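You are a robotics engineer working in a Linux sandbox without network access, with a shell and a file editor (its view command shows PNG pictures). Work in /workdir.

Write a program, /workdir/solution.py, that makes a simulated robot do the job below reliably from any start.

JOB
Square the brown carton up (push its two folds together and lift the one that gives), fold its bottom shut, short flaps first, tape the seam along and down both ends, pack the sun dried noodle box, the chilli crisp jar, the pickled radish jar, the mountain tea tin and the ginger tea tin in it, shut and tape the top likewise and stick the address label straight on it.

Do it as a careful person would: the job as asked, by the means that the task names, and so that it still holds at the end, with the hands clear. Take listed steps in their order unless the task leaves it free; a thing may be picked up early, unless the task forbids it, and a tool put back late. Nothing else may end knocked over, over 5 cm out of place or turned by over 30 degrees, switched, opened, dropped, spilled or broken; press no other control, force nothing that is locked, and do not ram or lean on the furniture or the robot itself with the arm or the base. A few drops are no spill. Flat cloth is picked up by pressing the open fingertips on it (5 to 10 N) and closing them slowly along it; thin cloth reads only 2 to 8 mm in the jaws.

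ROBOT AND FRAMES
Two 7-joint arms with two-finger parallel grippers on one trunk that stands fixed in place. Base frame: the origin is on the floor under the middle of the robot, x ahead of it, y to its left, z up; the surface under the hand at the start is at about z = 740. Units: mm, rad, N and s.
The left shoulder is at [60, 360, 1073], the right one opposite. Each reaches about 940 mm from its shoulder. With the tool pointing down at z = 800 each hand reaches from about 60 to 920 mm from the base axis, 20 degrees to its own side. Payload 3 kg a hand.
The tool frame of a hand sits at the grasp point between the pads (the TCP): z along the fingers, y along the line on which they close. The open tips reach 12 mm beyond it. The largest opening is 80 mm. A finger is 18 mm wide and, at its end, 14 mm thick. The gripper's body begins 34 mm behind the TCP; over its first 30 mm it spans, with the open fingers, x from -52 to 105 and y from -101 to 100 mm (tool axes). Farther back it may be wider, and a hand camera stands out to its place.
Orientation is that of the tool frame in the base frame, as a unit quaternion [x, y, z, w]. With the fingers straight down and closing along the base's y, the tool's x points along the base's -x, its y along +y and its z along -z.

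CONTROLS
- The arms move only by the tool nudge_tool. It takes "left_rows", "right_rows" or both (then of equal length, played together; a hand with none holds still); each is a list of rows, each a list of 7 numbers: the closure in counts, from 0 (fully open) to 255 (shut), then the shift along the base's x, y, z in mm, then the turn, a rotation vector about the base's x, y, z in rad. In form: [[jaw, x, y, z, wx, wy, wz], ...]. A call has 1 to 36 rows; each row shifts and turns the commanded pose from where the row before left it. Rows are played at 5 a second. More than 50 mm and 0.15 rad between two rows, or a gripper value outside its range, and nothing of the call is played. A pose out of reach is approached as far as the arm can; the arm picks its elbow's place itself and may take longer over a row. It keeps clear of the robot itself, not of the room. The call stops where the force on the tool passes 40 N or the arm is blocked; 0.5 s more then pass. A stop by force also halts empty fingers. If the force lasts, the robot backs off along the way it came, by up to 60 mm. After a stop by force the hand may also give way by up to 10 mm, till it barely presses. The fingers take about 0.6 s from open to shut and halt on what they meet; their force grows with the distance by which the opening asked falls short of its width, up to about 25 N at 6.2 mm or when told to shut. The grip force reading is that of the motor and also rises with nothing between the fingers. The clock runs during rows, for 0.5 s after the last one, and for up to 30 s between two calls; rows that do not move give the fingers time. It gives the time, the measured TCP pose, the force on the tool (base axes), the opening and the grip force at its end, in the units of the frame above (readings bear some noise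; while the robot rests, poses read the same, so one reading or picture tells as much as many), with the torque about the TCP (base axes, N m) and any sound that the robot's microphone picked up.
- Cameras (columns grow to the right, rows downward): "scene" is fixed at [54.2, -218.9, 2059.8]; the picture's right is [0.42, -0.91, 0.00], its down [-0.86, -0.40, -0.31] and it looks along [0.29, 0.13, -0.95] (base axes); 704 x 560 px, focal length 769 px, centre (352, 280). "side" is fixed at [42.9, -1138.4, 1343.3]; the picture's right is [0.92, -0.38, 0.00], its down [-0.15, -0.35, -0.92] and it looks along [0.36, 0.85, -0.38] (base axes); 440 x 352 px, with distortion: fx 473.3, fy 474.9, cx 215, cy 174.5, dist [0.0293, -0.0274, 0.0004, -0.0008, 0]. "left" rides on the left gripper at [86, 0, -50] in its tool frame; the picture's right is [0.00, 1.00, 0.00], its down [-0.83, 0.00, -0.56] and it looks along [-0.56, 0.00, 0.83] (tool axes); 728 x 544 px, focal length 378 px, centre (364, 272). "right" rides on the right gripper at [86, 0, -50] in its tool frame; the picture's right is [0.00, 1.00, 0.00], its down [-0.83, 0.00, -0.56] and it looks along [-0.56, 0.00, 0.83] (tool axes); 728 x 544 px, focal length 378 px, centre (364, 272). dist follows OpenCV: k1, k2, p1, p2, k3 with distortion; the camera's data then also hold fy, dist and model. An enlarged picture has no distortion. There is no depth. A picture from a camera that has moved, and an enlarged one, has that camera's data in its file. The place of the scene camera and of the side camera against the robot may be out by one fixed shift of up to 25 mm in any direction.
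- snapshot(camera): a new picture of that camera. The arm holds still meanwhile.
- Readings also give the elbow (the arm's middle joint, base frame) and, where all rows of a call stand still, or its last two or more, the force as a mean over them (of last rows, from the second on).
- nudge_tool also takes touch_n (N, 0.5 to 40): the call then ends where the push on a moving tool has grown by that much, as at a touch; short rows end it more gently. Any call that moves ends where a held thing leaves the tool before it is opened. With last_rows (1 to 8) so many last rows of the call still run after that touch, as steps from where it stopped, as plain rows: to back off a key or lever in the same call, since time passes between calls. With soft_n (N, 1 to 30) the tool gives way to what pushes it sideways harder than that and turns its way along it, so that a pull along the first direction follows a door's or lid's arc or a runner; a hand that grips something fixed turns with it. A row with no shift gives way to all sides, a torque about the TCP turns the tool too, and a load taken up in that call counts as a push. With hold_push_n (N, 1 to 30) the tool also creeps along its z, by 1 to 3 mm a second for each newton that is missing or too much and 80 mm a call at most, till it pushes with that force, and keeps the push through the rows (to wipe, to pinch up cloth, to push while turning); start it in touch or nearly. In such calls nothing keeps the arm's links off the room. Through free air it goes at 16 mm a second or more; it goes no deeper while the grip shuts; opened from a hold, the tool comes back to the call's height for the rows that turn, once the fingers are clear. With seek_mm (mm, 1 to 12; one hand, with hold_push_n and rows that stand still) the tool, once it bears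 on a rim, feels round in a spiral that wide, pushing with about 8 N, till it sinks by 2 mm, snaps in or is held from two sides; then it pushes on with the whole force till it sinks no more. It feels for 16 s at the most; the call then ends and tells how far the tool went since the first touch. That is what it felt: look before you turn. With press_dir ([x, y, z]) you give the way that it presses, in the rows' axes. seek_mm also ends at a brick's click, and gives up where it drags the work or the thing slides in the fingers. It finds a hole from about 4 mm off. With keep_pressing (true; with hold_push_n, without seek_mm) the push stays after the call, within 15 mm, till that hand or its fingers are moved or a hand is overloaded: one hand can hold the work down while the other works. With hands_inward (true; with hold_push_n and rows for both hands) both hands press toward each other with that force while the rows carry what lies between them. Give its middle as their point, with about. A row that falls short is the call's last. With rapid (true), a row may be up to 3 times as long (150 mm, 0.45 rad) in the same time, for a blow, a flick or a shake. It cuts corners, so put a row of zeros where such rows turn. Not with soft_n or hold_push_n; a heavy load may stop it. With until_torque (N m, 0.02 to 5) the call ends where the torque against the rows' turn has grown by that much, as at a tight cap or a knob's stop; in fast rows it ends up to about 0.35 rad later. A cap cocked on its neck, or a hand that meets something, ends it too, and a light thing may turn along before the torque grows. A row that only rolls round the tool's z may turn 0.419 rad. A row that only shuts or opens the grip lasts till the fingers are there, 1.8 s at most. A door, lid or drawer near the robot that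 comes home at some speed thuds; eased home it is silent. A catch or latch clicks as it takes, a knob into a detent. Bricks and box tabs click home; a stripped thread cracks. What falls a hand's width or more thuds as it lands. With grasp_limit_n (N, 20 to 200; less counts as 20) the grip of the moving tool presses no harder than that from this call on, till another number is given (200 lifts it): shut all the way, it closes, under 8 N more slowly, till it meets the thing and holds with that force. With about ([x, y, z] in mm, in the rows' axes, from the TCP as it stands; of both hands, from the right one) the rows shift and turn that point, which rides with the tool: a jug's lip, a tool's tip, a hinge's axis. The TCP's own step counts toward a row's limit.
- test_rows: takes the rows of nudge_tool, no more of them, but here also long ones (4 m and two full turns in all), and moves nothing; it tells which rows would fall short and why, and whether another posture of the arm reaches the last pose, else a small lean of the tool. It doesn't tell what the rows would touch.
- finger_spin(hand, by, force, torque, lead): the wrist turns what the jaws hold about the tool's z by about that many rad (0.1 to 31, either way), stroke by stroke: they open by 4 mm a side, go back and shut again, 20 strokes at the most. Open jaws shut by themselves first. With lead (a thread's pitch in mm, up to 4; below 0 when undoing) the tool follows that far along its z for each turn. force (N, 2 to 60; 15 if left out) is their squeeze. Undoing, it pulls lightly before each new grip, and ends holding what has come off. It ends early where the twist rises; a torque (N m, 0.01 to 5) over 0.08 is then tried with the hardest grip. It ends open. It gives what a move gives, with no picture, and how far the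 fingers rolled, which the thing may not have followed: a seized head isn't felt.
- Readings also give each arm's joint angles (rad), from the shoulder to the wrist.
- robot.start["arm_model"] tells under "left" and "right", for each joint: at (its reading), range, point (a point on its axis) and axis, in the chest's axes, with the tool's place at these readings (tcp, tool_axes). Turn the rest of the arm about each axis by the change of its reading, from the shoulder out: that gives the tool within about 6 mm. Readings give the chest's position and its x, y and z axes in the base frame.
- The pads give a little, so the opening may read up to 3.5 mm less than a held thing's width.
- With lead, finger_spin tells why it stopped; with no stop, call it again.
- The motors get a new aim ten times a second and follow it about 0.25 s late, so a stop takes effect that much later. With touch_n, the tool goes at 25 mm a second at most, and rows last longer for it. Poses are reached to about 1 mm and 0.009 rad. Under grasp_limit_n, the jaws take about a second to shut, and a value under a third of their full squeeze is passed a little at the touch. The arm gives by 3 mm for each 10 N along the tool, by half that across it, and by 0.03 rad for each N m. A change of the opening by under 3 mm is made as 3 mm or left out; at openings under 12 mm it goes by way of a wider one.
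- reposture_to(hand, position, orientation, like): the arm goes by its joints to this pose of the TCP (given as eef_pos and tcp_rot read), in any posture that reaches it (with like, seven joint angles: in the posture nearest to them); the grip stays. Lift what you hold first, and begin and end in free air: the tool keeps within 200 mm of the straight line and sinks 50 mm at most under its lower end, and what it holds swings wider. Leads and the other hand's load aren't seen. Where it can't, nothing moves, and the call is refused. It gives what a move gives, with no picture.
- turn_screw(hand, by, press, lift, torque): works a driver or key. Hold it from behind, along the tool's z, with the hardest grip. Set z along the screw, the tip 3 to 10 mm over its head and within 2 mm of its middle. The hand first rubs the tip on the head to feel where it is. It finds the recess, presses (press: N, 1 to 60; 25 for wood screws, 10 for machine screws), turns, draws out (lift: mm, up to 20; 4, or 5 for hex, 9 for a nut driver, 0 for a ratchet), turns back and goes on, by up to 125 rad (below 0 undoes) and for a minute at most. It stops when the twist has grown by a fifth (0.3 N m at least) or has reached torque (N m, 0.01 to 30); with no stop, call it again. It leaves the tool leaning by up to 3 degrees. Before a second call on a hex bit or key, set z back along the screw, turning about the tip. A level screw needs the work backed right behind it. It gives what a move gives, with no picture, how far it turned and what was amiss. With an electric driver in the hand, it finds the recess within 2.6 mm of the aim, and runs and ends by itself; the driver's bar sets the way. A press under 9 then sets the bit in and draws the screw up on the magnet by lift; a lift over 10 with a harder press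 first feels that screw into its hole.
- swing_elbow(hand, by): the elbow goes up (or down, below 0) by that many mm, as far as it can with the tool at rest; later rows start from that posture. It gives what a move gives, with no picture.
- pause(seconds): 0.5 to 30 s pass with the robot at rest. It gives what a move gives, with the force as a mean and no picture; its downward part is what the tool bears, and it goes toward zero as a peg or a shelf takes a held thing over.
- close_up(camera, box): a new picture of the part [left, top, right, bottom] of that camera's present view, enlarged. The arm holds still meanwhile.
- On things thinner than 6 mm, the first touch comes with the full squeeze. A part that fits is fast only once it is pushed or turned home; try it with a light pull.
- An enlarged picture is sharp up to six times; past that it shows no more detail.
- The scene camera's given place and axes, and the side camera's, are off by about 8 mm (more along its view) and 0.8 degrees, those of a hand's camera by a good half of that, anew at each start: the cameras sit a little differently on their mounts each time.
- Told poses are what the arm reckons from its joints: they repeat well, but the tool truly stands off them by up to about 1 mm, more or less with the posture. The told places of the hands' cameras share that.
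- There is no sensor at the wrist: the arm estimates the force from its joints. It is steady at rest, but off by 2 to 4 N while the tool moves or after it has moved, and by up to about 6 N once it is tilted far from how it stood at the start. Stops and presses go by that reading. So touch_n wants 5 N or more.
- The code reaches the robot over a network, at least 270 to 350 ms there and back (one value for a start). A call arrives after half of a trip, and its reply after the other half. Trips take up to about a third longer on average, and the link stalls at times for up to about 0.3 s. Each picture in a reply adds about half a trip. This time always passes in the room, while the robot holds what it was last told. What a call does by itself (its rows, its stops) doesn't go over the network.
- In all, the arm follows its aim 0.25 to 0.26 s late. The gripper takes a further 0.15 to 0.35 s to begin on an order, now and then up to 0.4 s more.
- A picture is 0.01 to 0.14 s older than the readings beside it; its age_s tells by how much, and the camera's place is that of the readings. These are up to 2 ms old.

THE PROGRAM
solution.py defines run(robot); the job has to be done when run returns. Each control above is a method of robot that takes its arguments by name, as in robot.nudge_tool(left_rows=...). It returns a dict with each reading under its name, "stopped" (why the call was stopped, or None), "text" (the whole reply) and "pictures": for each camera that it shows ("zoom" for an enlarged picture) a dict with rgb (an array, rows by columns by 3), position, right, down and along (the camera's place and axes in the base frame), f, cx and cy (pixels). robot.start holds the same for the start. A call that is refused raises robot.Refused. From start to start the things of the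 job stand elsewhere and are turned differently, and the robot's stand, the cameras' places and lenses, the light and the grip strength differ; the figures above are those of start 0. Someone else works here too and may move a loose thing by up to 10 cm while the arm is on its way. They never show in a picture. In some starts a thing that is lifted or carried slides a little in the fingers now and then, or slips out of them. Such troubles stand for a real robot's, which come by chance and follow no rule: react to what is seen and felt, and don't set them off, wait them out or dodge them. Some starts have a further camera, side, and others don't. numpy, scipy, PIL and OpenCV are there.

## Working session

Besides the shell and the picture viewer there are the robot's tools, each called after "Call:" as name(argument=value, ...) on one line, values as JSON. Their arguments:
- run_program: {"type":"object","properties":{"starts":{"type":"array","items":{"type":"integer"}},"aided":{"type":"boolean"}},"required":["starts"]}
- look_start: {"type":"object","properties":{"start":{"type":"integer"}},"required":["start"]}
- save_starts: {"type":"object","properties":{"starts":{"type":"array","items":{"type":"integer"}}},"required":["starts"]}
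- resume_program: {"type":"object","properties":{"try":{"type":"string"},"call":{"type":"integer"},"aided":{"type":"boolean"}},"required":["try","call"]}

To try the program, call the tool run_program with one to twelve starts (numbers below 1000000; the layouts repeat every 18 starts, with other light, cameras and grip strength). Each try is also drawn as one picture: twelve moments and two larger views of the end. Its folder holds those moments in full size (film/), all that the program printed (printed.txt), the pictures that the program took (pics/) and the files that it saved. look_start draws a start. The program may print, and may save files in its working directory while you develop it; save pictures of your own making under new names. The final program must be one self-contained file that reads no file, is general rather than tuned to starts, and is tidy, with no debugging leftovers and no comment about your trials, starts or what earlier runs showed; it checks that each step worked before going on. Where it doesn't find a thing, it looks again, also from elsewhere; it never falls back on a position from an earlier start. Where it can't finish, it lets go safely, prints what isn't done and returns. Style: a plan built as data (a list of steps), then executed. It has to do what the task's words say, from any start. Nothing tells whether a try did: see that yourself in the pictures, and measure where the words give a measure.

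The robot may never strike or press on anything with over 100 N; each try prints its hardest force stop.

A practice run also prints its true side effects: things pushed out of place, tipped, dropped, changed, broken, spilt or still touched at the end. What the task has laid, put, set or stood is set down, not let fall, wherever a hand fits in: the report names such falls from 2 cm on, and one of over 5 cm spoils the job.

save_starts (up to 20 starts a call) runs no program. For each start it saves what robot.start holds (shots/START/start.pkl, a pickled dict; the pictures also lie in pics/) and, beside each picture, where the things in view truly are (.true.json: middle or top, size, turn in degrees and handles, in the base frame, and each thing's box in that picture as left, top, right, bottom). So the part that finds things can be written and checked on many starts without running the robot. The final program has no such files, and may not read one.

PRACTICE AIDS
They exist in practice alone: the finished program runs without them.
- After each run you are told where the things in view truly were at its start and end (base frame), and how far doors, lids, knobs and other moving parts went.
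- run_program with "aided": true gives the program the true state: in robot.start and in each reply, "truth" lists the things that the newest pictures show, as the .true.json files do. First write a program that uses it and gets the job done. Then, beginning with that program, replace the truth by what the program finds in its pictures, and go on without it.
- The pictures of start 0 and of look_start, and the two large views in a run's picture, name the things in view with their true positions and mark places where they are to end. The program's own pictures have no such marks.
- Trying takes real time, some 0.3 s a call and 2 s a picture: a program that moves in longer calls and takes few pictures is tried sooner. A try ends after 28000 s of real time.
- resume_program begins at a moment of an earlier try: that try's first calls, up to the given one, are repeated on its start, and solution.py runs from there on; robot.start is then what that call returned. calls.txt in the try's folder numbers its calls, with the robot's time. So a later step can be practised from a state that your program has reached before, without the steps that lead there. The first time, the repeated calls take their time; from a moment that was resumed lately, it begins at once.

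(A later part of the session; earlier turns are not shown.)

```bash
cd /workdir; cat src/z_dev.py dev/mk.py dev/dry.py dev/st.py /tmp/d.sh /tmp/t.py; ls dev runs | head -150
```

```text
# ================================================================ development only
import pickle, time, sys
np.set_printoptions(precision=1, suppress=True, linewidth=200)
class Spy:
    """counts the calls and prints one line for each"""
    def __init__(s, robot, n=0, loud=True):
        s.r = robot; s.n = n; s.Refused = robot.Refused; s.start = dict(robot.start); s.loud = loud; s.T = {}; s.at = 0
        if 'left_eef_pos' not in s.start: s.start.update(s.pause(seconds=0.5))
        if 'arm_model' not in s.start: s.start.update(ARM0)
    def __getattr__(s, name):
        def call(**kw):
            try: r = getattr(s.r, name)(**kw)
            except s.Refused as e:
                print('REFUSED', name, str(e)[:200]); raise
            s.n += 1
            if 'truth' in r and r.get('pictures'): s.T = {**(s.T if name == 'snapshot' and s.n - s.at < 9 else {}), **{t['name']: t for t in r['truth']}}; s.at = s.n
            hands = [h for h in HANDS if h + '_rows' in kw or kw.get('hand') == h] if name != 'test_rows' else []
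            extra = [l for l in r['text'].split('\n') if l and not l.startswith(('t:', 'left_', 'right_', 'chest', 'stops so far', 'hardest press', 'left joints', 'right joints', 'left joint', 'right joint'))] if hands else []
            extra = [e for e in extra if 'allow a turn' not in e and 'as much as was asked' not in e]
            if hands and (s.loud or extra):
                print('%3d' % s.n, ' | '.join('%s %s F%s w%.0f' % (h[0], np.round(r[h + '_eef_pos']).astype(int), np.round(r[h + '_force']).astype(int), r[h + '_grip_width']) for h in hands),
                      *([np.array(r[hands[0] + '_joint angles'])] if name == 'reposture_to' else []), *[e[:150] for e in extra])
            return r
        return call
def snap(rig, names=('wall', 'bottom'), cam='side', box=None, around=None, size=200):
    spy = rig.robot
    if around is not None:
        c = CAMS[cam]; d = vec(*around) - c['position']; z = d @ c['along']
        u, v, r = c['cx'] + c['f'] * (d @ c['right']) / z, c['cy'] + c['f'] * (d @ c['down']) / z, c['f'] * size / z
        H, W = c['shape']; box = [int(max(0, u - r)), int(max(0, v - r * .8)), int(min(W, u + r)), int(min(H, v + r * .8))]
    spy.close_up(camera=cam, box=box) if box else spy.snapshot(camera=cam)
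    out = []
    for n, t in sorted(spy.T.items()):
        if any(k in n for k in names) and 'leaflet' not in n:
            n = n.replace('brown carton ', '').replace(' flap', '').replace('bottom', 'b').replace(' top', ' t')
            out.append('%s %.0f' % (n, t['now']) if 'now' in t else '%s %s y%s t%s' % (n, t.get('centre', t.get('top')), t.get('yaw'), t.get('tilt')))
    print('%3d SNAP' % spy.n, '; '.join(out))
    return spy.T
_choose = Rig.choose
_prepare = Rig.prepare
def choose(self, variants, touching=WORK, floor=-np.inf, enough=0.35):
    self.last = r = _choose(self, variants, touching, floor, enough); return r
def prepare(self, variants, touching=WORK):
    try: return _prepare(self, variants, touching)
    finally:
        if touching and self.last[0] < 0.15: print('    score %.2f #%s' % self.last[:2])
Rig.choose, Rig.prepare = choose, prepare
_travel = Rig.travel
def travel(self, hand, pose, goal):
    sc = self.route(hand, goal, self.outline(OTHER[hand]))[0]
    if sc < 0.2: print('    route %s %.2f' % (hand, sc))
    _travel(self, hand, pose, goal)
Rig.travel = travel
TRUE = {'noodle box': 'sun dried noodle box', 'chilli jar': 'chilli crisp jar', 'radish jar': 'pickled radish jar', 'mountain tin': 'mountain tea tin', 'ginger tin': 'ginger tea tin', 'label': 'address label'}
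def true_pose(T, name):
    if name == 'gun' and 'red tape gun' in T and T['red tape gun'].get('handles'): t = T['red tape gun']; return stand(*t['handles'][0][:2], t['yaw']) @ shift(130.2, 27.3)
    if name == 'flat' and 'brown carton' in T: t = T['brown carton']; return stand(*t['centre'][:2], t['yaw'] + 90) @ shift(0, -70)
    if TRUE.get(name) in T: t = T[TRUE[name]]; return stand(*t['centre'][:2], t['yaw'] + 90 * (name == 'label'))
_track = Job.track
def track(self, views, name, least=0):
    old = self.at[name]; seen = _track(self, views, name, least); out = []
    P = true_pose(self.rig.robot.T, name)
    if seen and distance(old, self.at[name]) > 8: out.append('%s moved %.0f' % (name, distance(old, self.at[name])))
    if not seen and not least: out.append('%s unseen' % name)
    if P is not None:
        d = np.linalg.inv(P) @ self.at[name]; a = wrap(yaw_of(d), KINDS[name].period) * (KINDS[name].period > 10)
        if np.hypot(*d[:2, 3]) > (12 if least else 3) or abs(a) > (15 if least else 3): out.append('%s%s off %.0f %.0f %.0f' % (name, '' if seen else ' (unseen)', *d[:2, 3], a))
    if out: print('%3d track:' % self.rig.robot.n, '; '.join(out))
    return seen
Job.track = track
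_find_carton = find_carton
def find_carton(eyes, views, shape, guess, doubt):
    s = _find_carton(eyes, views, shape, guess, doubt); spy = JOB[0].rig.robot; T = spy.T; true = ''
    if 'brown carton' in T and 'brown carton back wall' in T:
        f, k = vec(*T['brown carton']['centre']), vec(*T['brown carton back wall']['centre'])
        true = 'true %s %.1f %s' % ((f + k) / 2, wrap(T['brown carton']['yaw'] - 90, 180), {n[13:-5]: round(t['now']) for n, t in sorted(T.items()) if 'now' in t and 'brown' in n})
    print('%3d carton' % spy.n, guess[:3], '->', s.values, 's%.2f' % s.support, true)
    if KEEP: pickle.dump((eyes.mount, [v.raw for v in views], guess, tuple(s), T), open('see%03d.pkl' % spy.n, 'wb'))
    return s
_view = View.__init__
def view(self, hand, picture):
    _view(self, hand, picture); self.raw = hand, {**picture, 'rgb': cv2.imencode('.png', picture['rgb'])[1]}
View.__init__ = view
JOB, KEEP = [], True
def state(job):
    return pickle.dumps(({k: v for k, v in vars(job).items() if k not in ('rig', 'eyes')}, job.eyes.mount, job.rig.things, job.rig.jaws, job.rig.loads, job.rig.robot.n))
def begin(robot):
    global CAMS, FIRST
    if not STATES:
        job, FIRST = Job(Spy(robot, 0, False)), 0
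        CAMS = {c: {**p, 'position': np.array(p['position']), 'shape': p['rgb'].shape[:2]} for c, p in robot.start['pictures'].items() if c in ('side', 'scene')}
    else:
        spy = Spy(robot, 0, False); blob, FIRST, CAMS = STATES[min(STATES, key=lambda t: abs(t - spy.start['t']))]
        own, mount, things, jaws, loads, n = pickle.loads(blob); spy.n += n; job = Job(spy)
        vars(job).update(own); job.eyes.mount, job.rig.things, job.rig.jaws, job.rig.loads = mount, things, jaws, loads
    JOB.append(job); return job
def steps(job, first=None, last=99):
    for k, (text, step, *args) in list(enumerate(PLAN))[FIRST if first is None else first:last + 1]:
        open('state%02d.pkl' % k, 'wb').write(state(job)); t0 = time.process_time()
        print('== %d %s (call %d)' % (k, text, job.rig.robot.n))
        if not attempt(job, text, step, *args): return False
        if k > 9 and step is not pack or k == 18: shot(job)
        if time.process_time() - t0 > 60: print('   cpu %.0f' % (time.process_time() - t0))
    open('state%02d.pkl' % (k + 1), 'wb').write(state(job)); print('== end (call %d)' % job.rig.robot.n)
    return True
_withdraw = Job.withdraw
def shot(job, names=('zzz',)):
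    snap(job.rig, names, 'side' if 'side' in CAMS else 'scene', around=(480, -30, 790) if job.carton is None else job.carton[:3, 3], size=330)
def withdraw(job):
    print('   at', {h[0]: (job.rig.pose(h)[:3, 3].round().tolist(), job.rig.width(h)) for h in HANDS}); shot(job); _withdraw(job)
Job.withdraw = withdraw
def watch(job, names=('wall',), cam='side', around=None, size=220, only=None):
    """a picture after each move"""
    rig = job.rig; rig.robot.loud = True; plain = rig.nudge; count = [0]
    def nudge(move):
        try: return plain(move)
        finally:
            low = min(rig.aim[h][2, 3] for h in move.ways) < 1000
            if low and (only is None or count[0] in only): snap(rig, names, cam, around=around, size=size)
            count[0] += low
    rig.nudge = nudge
"""mk.py SPECS LAST [TAIL]: builds solution.py from src/ with the development tail; SPECS = - or RUN:START:STEP,..."""
import sys, glob, pickle, json, numpy as np
specs, last = sys.argv[1], int(sys.argv[2])
st = pickle.load(open('/workdir/shots/0/start.pkl', 'rb'))
states = {}
for spec in specs.split(',') if specs != '-' else []:
    run, start, first = spec.split(':'); folder = f'/workdir/runs/{run}_start{start}'
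    state = open(f'{folder}/state{int(first):02d}.pkl', 'rb').read(); n = pickle.loads(state)[-1]
    t = [float(l.split()[1]) for l in open(f'{folder}/calls.txt') if l.split()[0] == str(n)][0]
    cams = {}
    for c in ('side', 'scene'):
        for f in sorted(glob.glob(f'/workdir/runs/*_start{start}/pics/000_{c}.json'))[:1]:
            p = json.load(open(f)); import cv2
            cams[c] = {**{k: p[k] for k in ('position', 'right', 'down', 'along', 'f', 'cx', 'cy')}, 'shape': cv2.imread(f[:-4] + 'png').shape[:2]}
    states[t] = state, int(first), cams; print(folder.split('/')[-1], 'call', n, 't', t, list(cams))
s = ''.join(open(f).read() for f in sorted(glob.glob('/workdir/src/*.py')))
s += 'ARM0 = %r\nSTATES = %r\n' % ({'arm_model': st['arm_model']}, states)
s += open(sys.argv[3]).read() if len(sys.argv) > 3 else 'def run(robot):\n    steps(begin(robot), last=%d)\n' % last
open('/workdir/solution.py', 'w').write(s)
"""dry run of the plan with perfect execution"""
exec(open('/workdir/dev/layouts.py').read())
from multiprocessing import Pool
NAMES={'chilli':'chilli jar','radish':'radish jar','mountain':'mountain tin','ginger':'ginger tin','noodle':'noodle box','gun':'gun','label':'label','leaflet':'leaflet','flat':'flat'}
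def world(n):
    job=Job(Fake(n)); P=true_poses(n); P['gun']=P['gun']@shift(5.2)
    job.table,job.half_width=pickle.load(open(f'/tmp/table{n}.pkl','rb'))
    if abs(wrap(yaw_of(P['label'])-yaw_of(job.table)))>90: P['label']=P['label']@turn(Z,180)
    for k,v in P.items(): job.note(NAMES[k],v)
    return job
LOG=[]
def _prepare(self, variants, touching=WORK, f=Rig.prepare):
    sc,i,_=self.choose(variants,touching,-9); LOG.append('%.2f'%sc)
    if sc<0.04 and i is not None:
        global rig; rig=self; why(variants[i],touching); sys.stdout.flush()
    return f(self,variants,touching)
Rig.prepare=_prepare; Rig.play=lambda s,m:None
Job.snap=lambda s,h:None; Job.track=lambda s,v,n,l=0:True; Job.see=lambda s,n:s.at[n]
Job.see_carton=lambda s,shape,e,further,d:(LOG.append('@%d,%d,%d'%(*e[:2,3],round(yaw_of(e)))) if not LOG or s.carton is None or distance(e,s.carton)>1 or 1 else 0,np.r_[e[:2,3],yaw_of(e),further])[1]
def _draw(job):
    g=drawn_out(job)
    if g is not None:
        LOG.append('%.2f'%job.rig.choose([drag(h,job.at[NOODLES]@t,g@t,60) for h in HANDS for t in [shift(z=52)@turn(Z,y)@DOWN for y in (90,-90)]],WORK+(NOODLES,))[0]); job.note(NOODLES,g)
def picture(n,job):
    im=base(n,False)
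    for k,p in job.at.items():
        if 'jar' in k: cv2.circle(im,tuple(px(p[:3,3]).tolist()),10,(0,160,200),1)
        if 'tin' in k: rect(im,p,23.5,23.5,(0,140,0))
        if 'noodle' in k: rect(im,p,58,22,(255,0,0))
        if 'flat' in k: rect(im,p,118,169,(30,90,160))
    return im
def dry(n,last=99):
    job=world(n); out=[]; im=None
    for k,(text,step,*args) in enumerate(PLAN[1:last],1):
        LOG.clear(); t0=time.time()
        try: (_draw if step is draw_out_noodles else step)(job,*args)
        except Trouble as e: out.append('%s FAIL %s %s'%(step.__name__,LOG,e)); break
        if step is choose_bench: LOG.append(str((np.linalg.inv(job.table)@job.bench)[:2,3].round().tolist()))
        if k==5: im=picture(n,job)
        out.append('%s %s%s'%(step.__name__[:7],' '.join(LOG),' (%.0fs)'%(time.time()-t0) if time.time()-t0>8 else ''))
    return '%d: '%n+'|'.join(out), picture(n,job) if im is None else im
if __name__=='__main__':
    last=int(sys.argv[1]); ns=[int(a) for a in sys.argv[2:]] or range(18)
    with Pool(2) as p: R=p.starmap(dry,[(n,last) for n in ns],1)
    print('\n'.join(r[0] for r in R)); sheet([r[1] for r in R],'/workdir/pics/lay.png')
import sys; A=sys.argv[:]; sys.argv=['x']; __name__='x'
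exec(open('/workdir/dev/dry.py').read())
def load(run,start,k):
    global rig
    job=Job(Fake(start%18)); own,mount,things,jaws,loads,n=pickle.load(open(f'/workdir/runs/{run}_start{start}/state{k:02d}.pkl','rb'))
    vars(job).update(own); job.eyes.mount,job.rig.things,job.rig.jaws,job.rig.loads=mount,things,jaws,loads; rig=job.rig
    return job
cd /workdir; OMP_NUM_THREADS=1 timeout 560 python3 dev/dry.py 99 "$@" 2>&1 | cut -c1-900
def run(robot):
    job = begin(robot); rig = job.rig; spy = rig.robot
    job.note('mountain tin', move_good(job, 'mountain tin', [stand(630, -30, a) for a in (0, 90, 180, -90)], TABLE + 83)); spy.loud = True; attempt(job, 'jar', lambda job: job.note('chilli jar', move_good(job, 'chilli jar', [stand(640, -110, a) for a in range(0, 360, 30)], TABLE + 200)))
    L = job.at['label']; print('label', L[:2, 3], yaw_of(L))
    for name in job.goods: job.forget(name) if np.linalg.norm(job.at[name][:2,3]-L[:2,3])>2000 else None
    print([round(rig.rate(peel_label(L, h, c), WORK + ('label',))[0], 2) for h in HANDS for c in (1, -1)])
    try: option, moves = job.approach('label', peel_label, [(h, c) for h in HANDS for c in (1, -1)])
    except Trouble as e: print(e); return
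    print(option); I = np.linalg.inv(job.at['label']); hand = option[0]
    def look():
        T = snap(rig, ('label',), 'side' if 'side' in CAMS else 'scene', around=rig.pose(hand)[:3, 3], size=120); job.snap(hand)
    for k, m in enumerate(moves[:3]): rig.nudge(m); look() if k else None
    a, b = rig.aim[hand], moves[3].ways[hand][0]
    for s in (0.3, 0.6, 1): rig.nudge(go(hand, blend(a, b, s), step=3)); look()
    rig.nudge(moves[4]._replace(wait=1)); look()
dev:
base.py
bk.py
col.py
collect.py
dry.py
ed.py
fold.py
geo.py
gun.py
k2.py
kin.py
lay.py
layouts.py
mk.py
mont.py
off.py
pl.py
scan2.py
scan_fold.py
scan_joint.py
scan_tape.py
see.py
show.sh
sq.py
st.py
test_survey.py
tip.py
top.py

runs:
002_start0
003_start0
004_start11
005_start11
006_start11
007_start11
008_start11
009_start11
010_start11
011_start11
012_start11
013_start11
014_start11
015_start11
016_start11
017_start11
018_start11
019_start11
020_start11
021_start11
022_start11
023_start11
024_start11
025_start11
026_start11
027_start11
028_start11
029_start11
030_start11
031_start11
032_start11
033_start11
034_start11
035_start11
036_start11
037_start11
038_start11
038_start3
039_start11
040_start11
041_start11
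042_start11
043_start11
044_start11
045_start11
046_start11
047_start11
048_start11
049_start11
050_start11
051_start11
052_start11
053_start11
054_start11
055_start11
056_start11
057_start11
058_start11
059_start11
060_start11
061_start11
062_start11
063_start11
064_start11
065_start11
066_start11
067_start11
068_start11
069_start11
070_start11
070_start29
071_start11
072_start11
073_start11
074_start11
075_start11
076_start11
077_start11
078_start11
079_start11
080_start11
081_start11
082_start11
083_start11
084_start18
084_start33
085_start18
085_start19
085_start20
085_start21
085_start22
085_start23
085_start24
085_start25
085_start26
086_start27
086_start28
086_start29
086_start30
086_start31
086_start32
086_start33
086_start34
086_start35
087_start11
088_start11
089_start11
090_start11
091_start11
092_start11
093_start11
094_start11
095_start11
095_start3
096_start11
097_start15
097_start16
098_start36
098_start39
```

```bash
cd /workdir; ls -t pics | head -60; ls runs | tail -22; ls runs/098_start47; cat runs/098_start47/printed.txt | cut -c1-260
```

```text
m.png
lay.png
m2.png
m28.png
scenes2.png
scenes1.png
scenes0.png
089_start11
090_start11
091_start11
092_start11
093_start11
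094_start11
095_start11
095_start3
096_start11
097_start15
097_start16
098_start36
098_start39
098_start42
098_start45
098_start47
098_start49
099_start45
100_start45
101_start45
102_start45
103_start45
calls.txt
film
film.png
pics
printed.txt
see236.pkl
see259.pkl
see287.pkl
see329.pkl
see393.pkl
see418.pkl
see443.pkl
see467.pkl
see510.pkl
solution.py
state00.pkl
state01.pkl
state02.pkl
state03.pkl
state04.pkl
state05.pkl
state06.pkl
state07.pkl
state08.pkl
state09.pkl
state10.pkl
state11.pkl
state12.pkl
state13.pkl
state14.pkl
state15.pkl
state16.pkl
state17.pkl
== 0 look over the table (call 0)
== 1 choose a place for squaring up (call 57)
== 2 put the goods aside (call 57)
== 3 slide the flat into place (call 121)
133 track: flat off -1 -3 0
== 4 draw the noodle box away from the leaflet (call 154)
== 5 put the noodle box aside (call 176)
== 6 square the carton up (call 190)
236 carton [427.6 -86.9  -0. ] -> [428.8 -82.2  -0.9   5.1] s0.79 true [428.  -80.5 813.5] -1.0 {'back bottom': 0, 'back top': 0, 'back': 89, 'left bottom': 0, 'left top': 0, 'left': 91, 'right bottom': 0, 'right top': 0, 'right': 91}
== 7 stand it bottom up (call 236)
259 carton [ 400.  -135.   -22.5] -> [ 401.8 -140.2  -22.4   -3.8   -1.8   -2.6   -0.1] s0.71 true [ 400.5 -136.   859. ] -22.0 {'back bottom': 0, 'back': 93, 'front bottom': 0, 'front top': 1, 'left bottom': 0, 'left': 87, 'right bottom': 0, 'right top': 0, '
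== 8 fold the short bottom flaps (call 259)
287 carton [ 401.8 -140.2  -22.4] -> [ 401.7 -138.3  -22.6  -62.   -62.1   -2.    -0.9] s0.64 true [ 399.5 -135.   859. ] -23.0 {'back bottom': -1, 'back': 92, 'front bottom': 0, 'front top': 0, 'left bottom': 65, 'left': 88, 'right bottom': 67, 'right top': 0
== 9 fold the long bottom flaps (call 287)
329 carton [ 401.7 -138.3  -22.6] -> [ 408.1 -139.3  -23.   -87.   -87.   -48.7  -42.9] s0.64 true [ 408. -137.  859.] -22.0 {'back bottom': 49, 'back': 92, 'front bottom': 40, 'front top': 1, 'left bottom': 88, 'left': 88, 'right bottom': 88, 'right top': 0, 
== 10 tape the bottom (call 329)
356 r [ 498   71 1034] F[ 1  2 -4] w23 heard: rip
358 r [ 462  -17 1098] F[ 1 -1 11] w22 heard: rip
362 r [ 369 -235 1102] F[0 0 9] w22 heard: rip, rip, rip, rip, rip
365 r [ 342 -297 1097] F[ 1 -2 -5] w22 heard: rip
367 r [ 306 -384  964] F[ -2 -10  -2] w22 heard: rip, rip
368 r [ 334 -318 1029] F[-1 -8 -4] w22 heard: snap
393 carton [ 408.1 -139.3  -23. ] -> [ 411.7 -138.2  -23.4  -90.1  -90.1  -91.5  -90.1] s0.63 true [ 410.5 -136.5  859. ] -24.0 {'back bottom': 90, 'back': 88, 'front bottom': 90, 'front top': 1, 'left bottom': 90, 'left': 92, 'right bottom': 90, 'right top': 
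394 SNAP 
== 11 tip the carton over (call 394)
418 carton [ 440. -110.    0.] -> [ 438.1 -112.5   -2.   -90.2  -90.2  -92.3  -91.1] s0.59 true [ 437.5 -110.5  859. ] -2.0 {'back bottom': 90, 'back': 88, 'front bottom': 90, 'left bottom': 90, 'left top': 0, 'left': 92, 'right bottom': 90, 'right top': 0, 'r
443 carton [ 438.1 -112.5   -2. ] -> [ 432.8 -112.    -3.    -2.5] s0.58 
444 SNAP 
== 12 stand it upright (call 444)
467 carton [ 400. -160.    0.] -> [ 403.9 -159.5   -0.2   -4.1   -2.9   -3.3   -2.9] s0.83 true [ 401. -157.  790.] 0.0 {'back bottom': 90, 'back top': 1, 'back': 89, 'front top': 0, 'left bottom': 90, 'left top': 0, 'left': 91, 'right bottom': 90, 'right top'
468 SNAP 
== 13 spread the top flaps (call 468)
510 carton [ 403.9 -159.5   -0.2] -> [ 405.5 -163.1   -1.9   77.1   76.4   77.    68.4] s0.76 true [ 403.  -160.5  790. ] -1.0 {'back bottom': 90, 'back top': -67, 'back': 89, 'front top': -69, 'left bottom': 90, 'left top': -72, 'left': 91, 'right bottom': 90
511 SNAP 
== 14 pack the noodle box (call 511)
== 15 pack the chilli jar (call 525)
== 16 pack the radish jar (call 540)
    score 0.15 #7
== 17 pack the mountain tin (call 554)
567 l [ 439 -110  847] F[-1 -1  5] w47 stopped in row 30 (left hand): the force on the tool passed its limit at 47 N (the readings are from after the stop); the commanded pose is now the me
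could not pack the mountain tin: stopped in row 30 (left hand): the force on the tool passed its limit at 47 N (the readings are from after the stop); the commanded pose is now the measured one
   at {'l': ([439.0, -110.0, 847.0], 46.9), 'r': ([310.0, -550.0, 1170.0], 56.9)}
568 SNAP 
576 track: mountain tin unseen; mountain tin (unseen) off -322 35 2
587 track: mountain tin (unseen) off -322 35 2
587 track: mountain tin unseen; mountain tin (unseen) off -322 35 2
587 track: mountain tin unseen; mountain tin (unseen) off -322 35 2
599 track: mountain tin (unseen) off -322 35 2
599 track: mountain tin unseen; mountain tin (unseen) off -322 35 2
599 track: mountain tin unseen; mountain tin (unseen) off -322 35 2
613 track: mountain tin (unseen) off -322 35 2
613 track: mountain tin unseen; mountain tin (unseen) off -322 35 2
613 track: mountain tin unseen; mountain tin (unseen) off -322 35 2
could not pack the mountain tin: the mountain tin is not to be seen
   at {'l': ([310.0, 550.0, 1170.0], 80.0), 'r': ([470.0, 119.0, 963.0], 79.8)}
614 SNAP 
624 track: mountain tin unseen; mountain tin (unseen) off -322 35 2
635 track: mountain tin (unseen) off -322 35 2
635 track: mountain tin unseen; mountain tin (unseen) off -322 35 2
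635 track: mountain tin unseen; mountain tin (unseen) off -322 35 2
647 track: mountain tin (unseen) off -322 35 2
647 track: mountain tin unseen; mountain tin (unseen) off -322 35 2
647 track: mountain tin unseen; mountain tin (unseen) off -322 35 2
661 track: mountain tin (unseen) off -322 35 2
661 track: mountain tin unseen; mountain tin (unseen) off -322 35 2
661 track: mountain tin unseen; mountain tin (unseen) off -322 35 2
could not pack the mountain tin: the mountain tin is not to be seen
   at {'l': ([310.0, 550.0, 1170.0], 80.0), 'r': ([469.0, 118.0, 964.0], 79.8)}
662 SNAP 
```

View /workdir/start0/pics/000_scene.png

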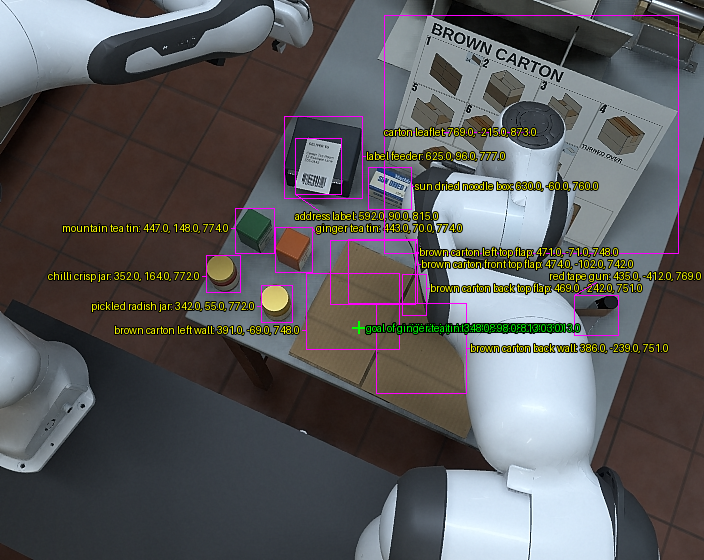

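```bash
cd /workdir; ls runs/098_start47/pics | grep -v json | tail -50 | tr '\n' ' '; sed -n 511,570p runs/098_start47/calls.txt | cut -c1-200; cat dev/mont.py; cat dev/layouts.py | head -60
```

```text
192_left.png 202_left.png 209_right.png 215_right.png 231_left.png 237_right.png 270_left.png 275_right.png 295_left.png 300_right.png 325_left.png 330_right.png 369_left.png 374_right.png 378_right.png 437_left.png 442_right.png 443_zoom.png 463_left.png 468_right.png 489_left.png 494_right.png 495_zoom.png 514_left.png 519_right.png 520_zoom.png 559_left.png 564_right.png 565_zoom.png 570_right.png 586_right.png 600_right.png 618_left.png 624_zoom.png 632_left.png 637_left.png 643_right.png 650_left.png 656_right.png 663_left.png 670_right.png 671_zoom.png 681_left.png 687_left.png 693_right.png 699_left.png 705_right.png 712_left.png 719_right.png 720_zoom.png 511 1074.0 s close_up
512 1076.9 s reposture_to
513 1078.5 s reposture_to
514 1079.5 s nudge_tool
515 1081.3 s nudge_tool
516 1081.6 s snapshot
517 1083.9 s nudge_tool
518 1085.7 s nudge_tool
519 1087.7 s nudge_tool
520 1088.7 s nudge_tool
521 1095.7 s nudge_tool
522 1098.1 s nudge_tool
523 1099.7 s nudge_tool
524 1101.3 s nudge_tool
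525 1103.2 s nudge_tool
526 1107.9 s reposture_to
527 1110.1 s reposture_to
528 1111.4 s reposture_to
529 1112.4 s nudge_tool
530 1114.2 s nudge_tool
531 1114.5 s snapshot
532 1116.1 s nudge_tool
533 1117.9 s nudge_tool
534 1119.8 s nudge_tool
535 1120.8 s nudge_tool
536 1128.9 s nudge_tool
537 1131.3 s nudge_tool
538 1132.8 s nudge_tool
539 1134.4 s nudge_tool
540 1136.3 s nudge_tool
541 1141.2 s reposture_to
542 1142.6 s reposture_to
543 1143.6 s nudge_tool
544 1145.4 s nudge_tool
545 1145.7 s snapshot
546 1147.4 s nudge_tool
547 1149.2 s nudge_tool
548 1151.1 s nudge_tool
549 1152.1 s nudge_tool
550 1159.1 s nudge_tool
551 1161.5 s nudge_tool
552 1163.2 s nudge_tool
553 1164.8 s nudge_tool
554 1166.5 s nudge_tool
555 1168.8 s reposture_to
556 1170.8 s reposture_to
557 1172.6 s reposture_to
558 1174.9 s reposture_to
559 1177.0 s reposture_to
560 1178.0 s nudge_tool
561 1179.9 s nudge_tool
562 1180.2 s snapshot
563 1181.9 s nudge_tool
564 1183.7 s nudge_tool
565 1185.6 s nudge_tool
566 1186.6 s nudge_tool
567 1193.8 s nudge_tool
568 1194.1 s close_up
569 1196.5 s nudge_tool
570 1198.3 s nudge_tool
import sys, cv2, numpy as np
def mont(files, out, cols=2, scale=1.0):
    ims=[cv2.imread(f) for f in files]
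    H=max(i.shape[0] for i in ims); W=max(i.shape[1] for i in ims)
    t=[]
    for f,i in zip(files,ims):
        c=np.zeros((H,W,3),np.uint8); c[:i.shape[0],:i.shape[1]]=i
        c=cv2.resize(c,None,fx=scale,fy=scale,interpolation=cv2.INTER_AREA)
        cv2.putText(c,f.split('/')[-1][:-4],(4,14),0,0.5,(0,255,255),1)
        t.append(c)
    while len(t)%cols: t.append(np.zeros_like(t[0]))
    cv2.imwrite(out,np.vstack([np.hstack(t[i:i+cols]) for i in range(0,len(t),cols)]))
if __name__=='__main__':
    mont(sys.argv[4:],sys.argv[1],int(sys.argv[2]),float(sys.argv[3]))
exec(open('/workdir/dev/off.py').read())
def canvas(table, half):
    im=np.full((330,400,3),255,np.uint8)
    return im
def px(p): # base frame -> picture, x up, y left; 0.42 px/mm
    p=np.asarray(p); return np.int32(np.round(np.stack([200-(p[...,1]+150)*0.4, 325-(p[...,0]-130)*0.4],-1)))
def rect(im,pose,hx,hy,c,t=1):
    cv2.polylines(im,[px(apply(pose,[(-hx,-hy,0),(hx,-hy,0),(hx,hy,0),(-hx,hy,0)]))],True,c,t)
def base(n,goods=True):
    P=true_poses(n); table,half=pickle.load(open(f'/tmp/table{n}.pkl','rb')); im=canvas(table,half)
    rect(im,table@shift(350),350,half,(150,150,150))
    rect(im,P['leaflet']@shift(48),48,210,(0,0,0))
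    rect(im,P['label']@shift(33),60,60,(60,60,60)); rect(im,P['label'],50,31,(200,0,200))
    g=P['gun']; cv2.circle(im,tuple(px(g[:3,3]).tolist()),20,(0,0,255),1); rect(im,g@shift(-125,-27),65,13,(0,0,255)); rect(im,g@shift(80,-45),40,28,(0,0,255))
    if goods:
        rect(im,P['flat'],118,169,(30,90,160))
        for k in('chilli','radish'): cv2.circle(im,tuple(px(P[k][:3,3]).tolist()),10,(0,160,200),1)
        for k in('mountain','ginger'): rect(im,P[k],23.5,23.5,(0,140,0))
        rect(im,P['noodle'],58,22,(255,0,0))
    cv2.putText(im,str(n),(3,15),0,.5,(0,0,0)); cv2.drawMarker(im,tuple(px([410,-160,0]).tolist()),(0,0,0),0,6)
    return im
def sheet(ims,out,cols=5):
    ims=list(ims)
    while len(ims)%cols: ims.append(np.zeros_like(ims[0]))
    cv2.imwrite(out,np.vstack([np.hstack(ims[i:i+cols]) for i in range(0,len(ims),cols)]))
if __name__=='__main__' and len(sys.argv)>1 and sys.argv[1]=='draw': sheet([base(n) for n in range(18)],'/workdir/pics/lay.png')
```

```bash
cd /workdir; P=runs/098_start47/pics; python3 dev/mont.py pics/m.png 2 0.8 $P/565_zoom.png $P/624_zoom.png $P/643_right.png $P/637_left.png; OMP_NUM_THREADS=1 python3 - <<'E'
import sys; sys.argv=['x','draw']
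exec(open('/workdir/dev/layouts.py').read())
E
```

```text
(no output)
```

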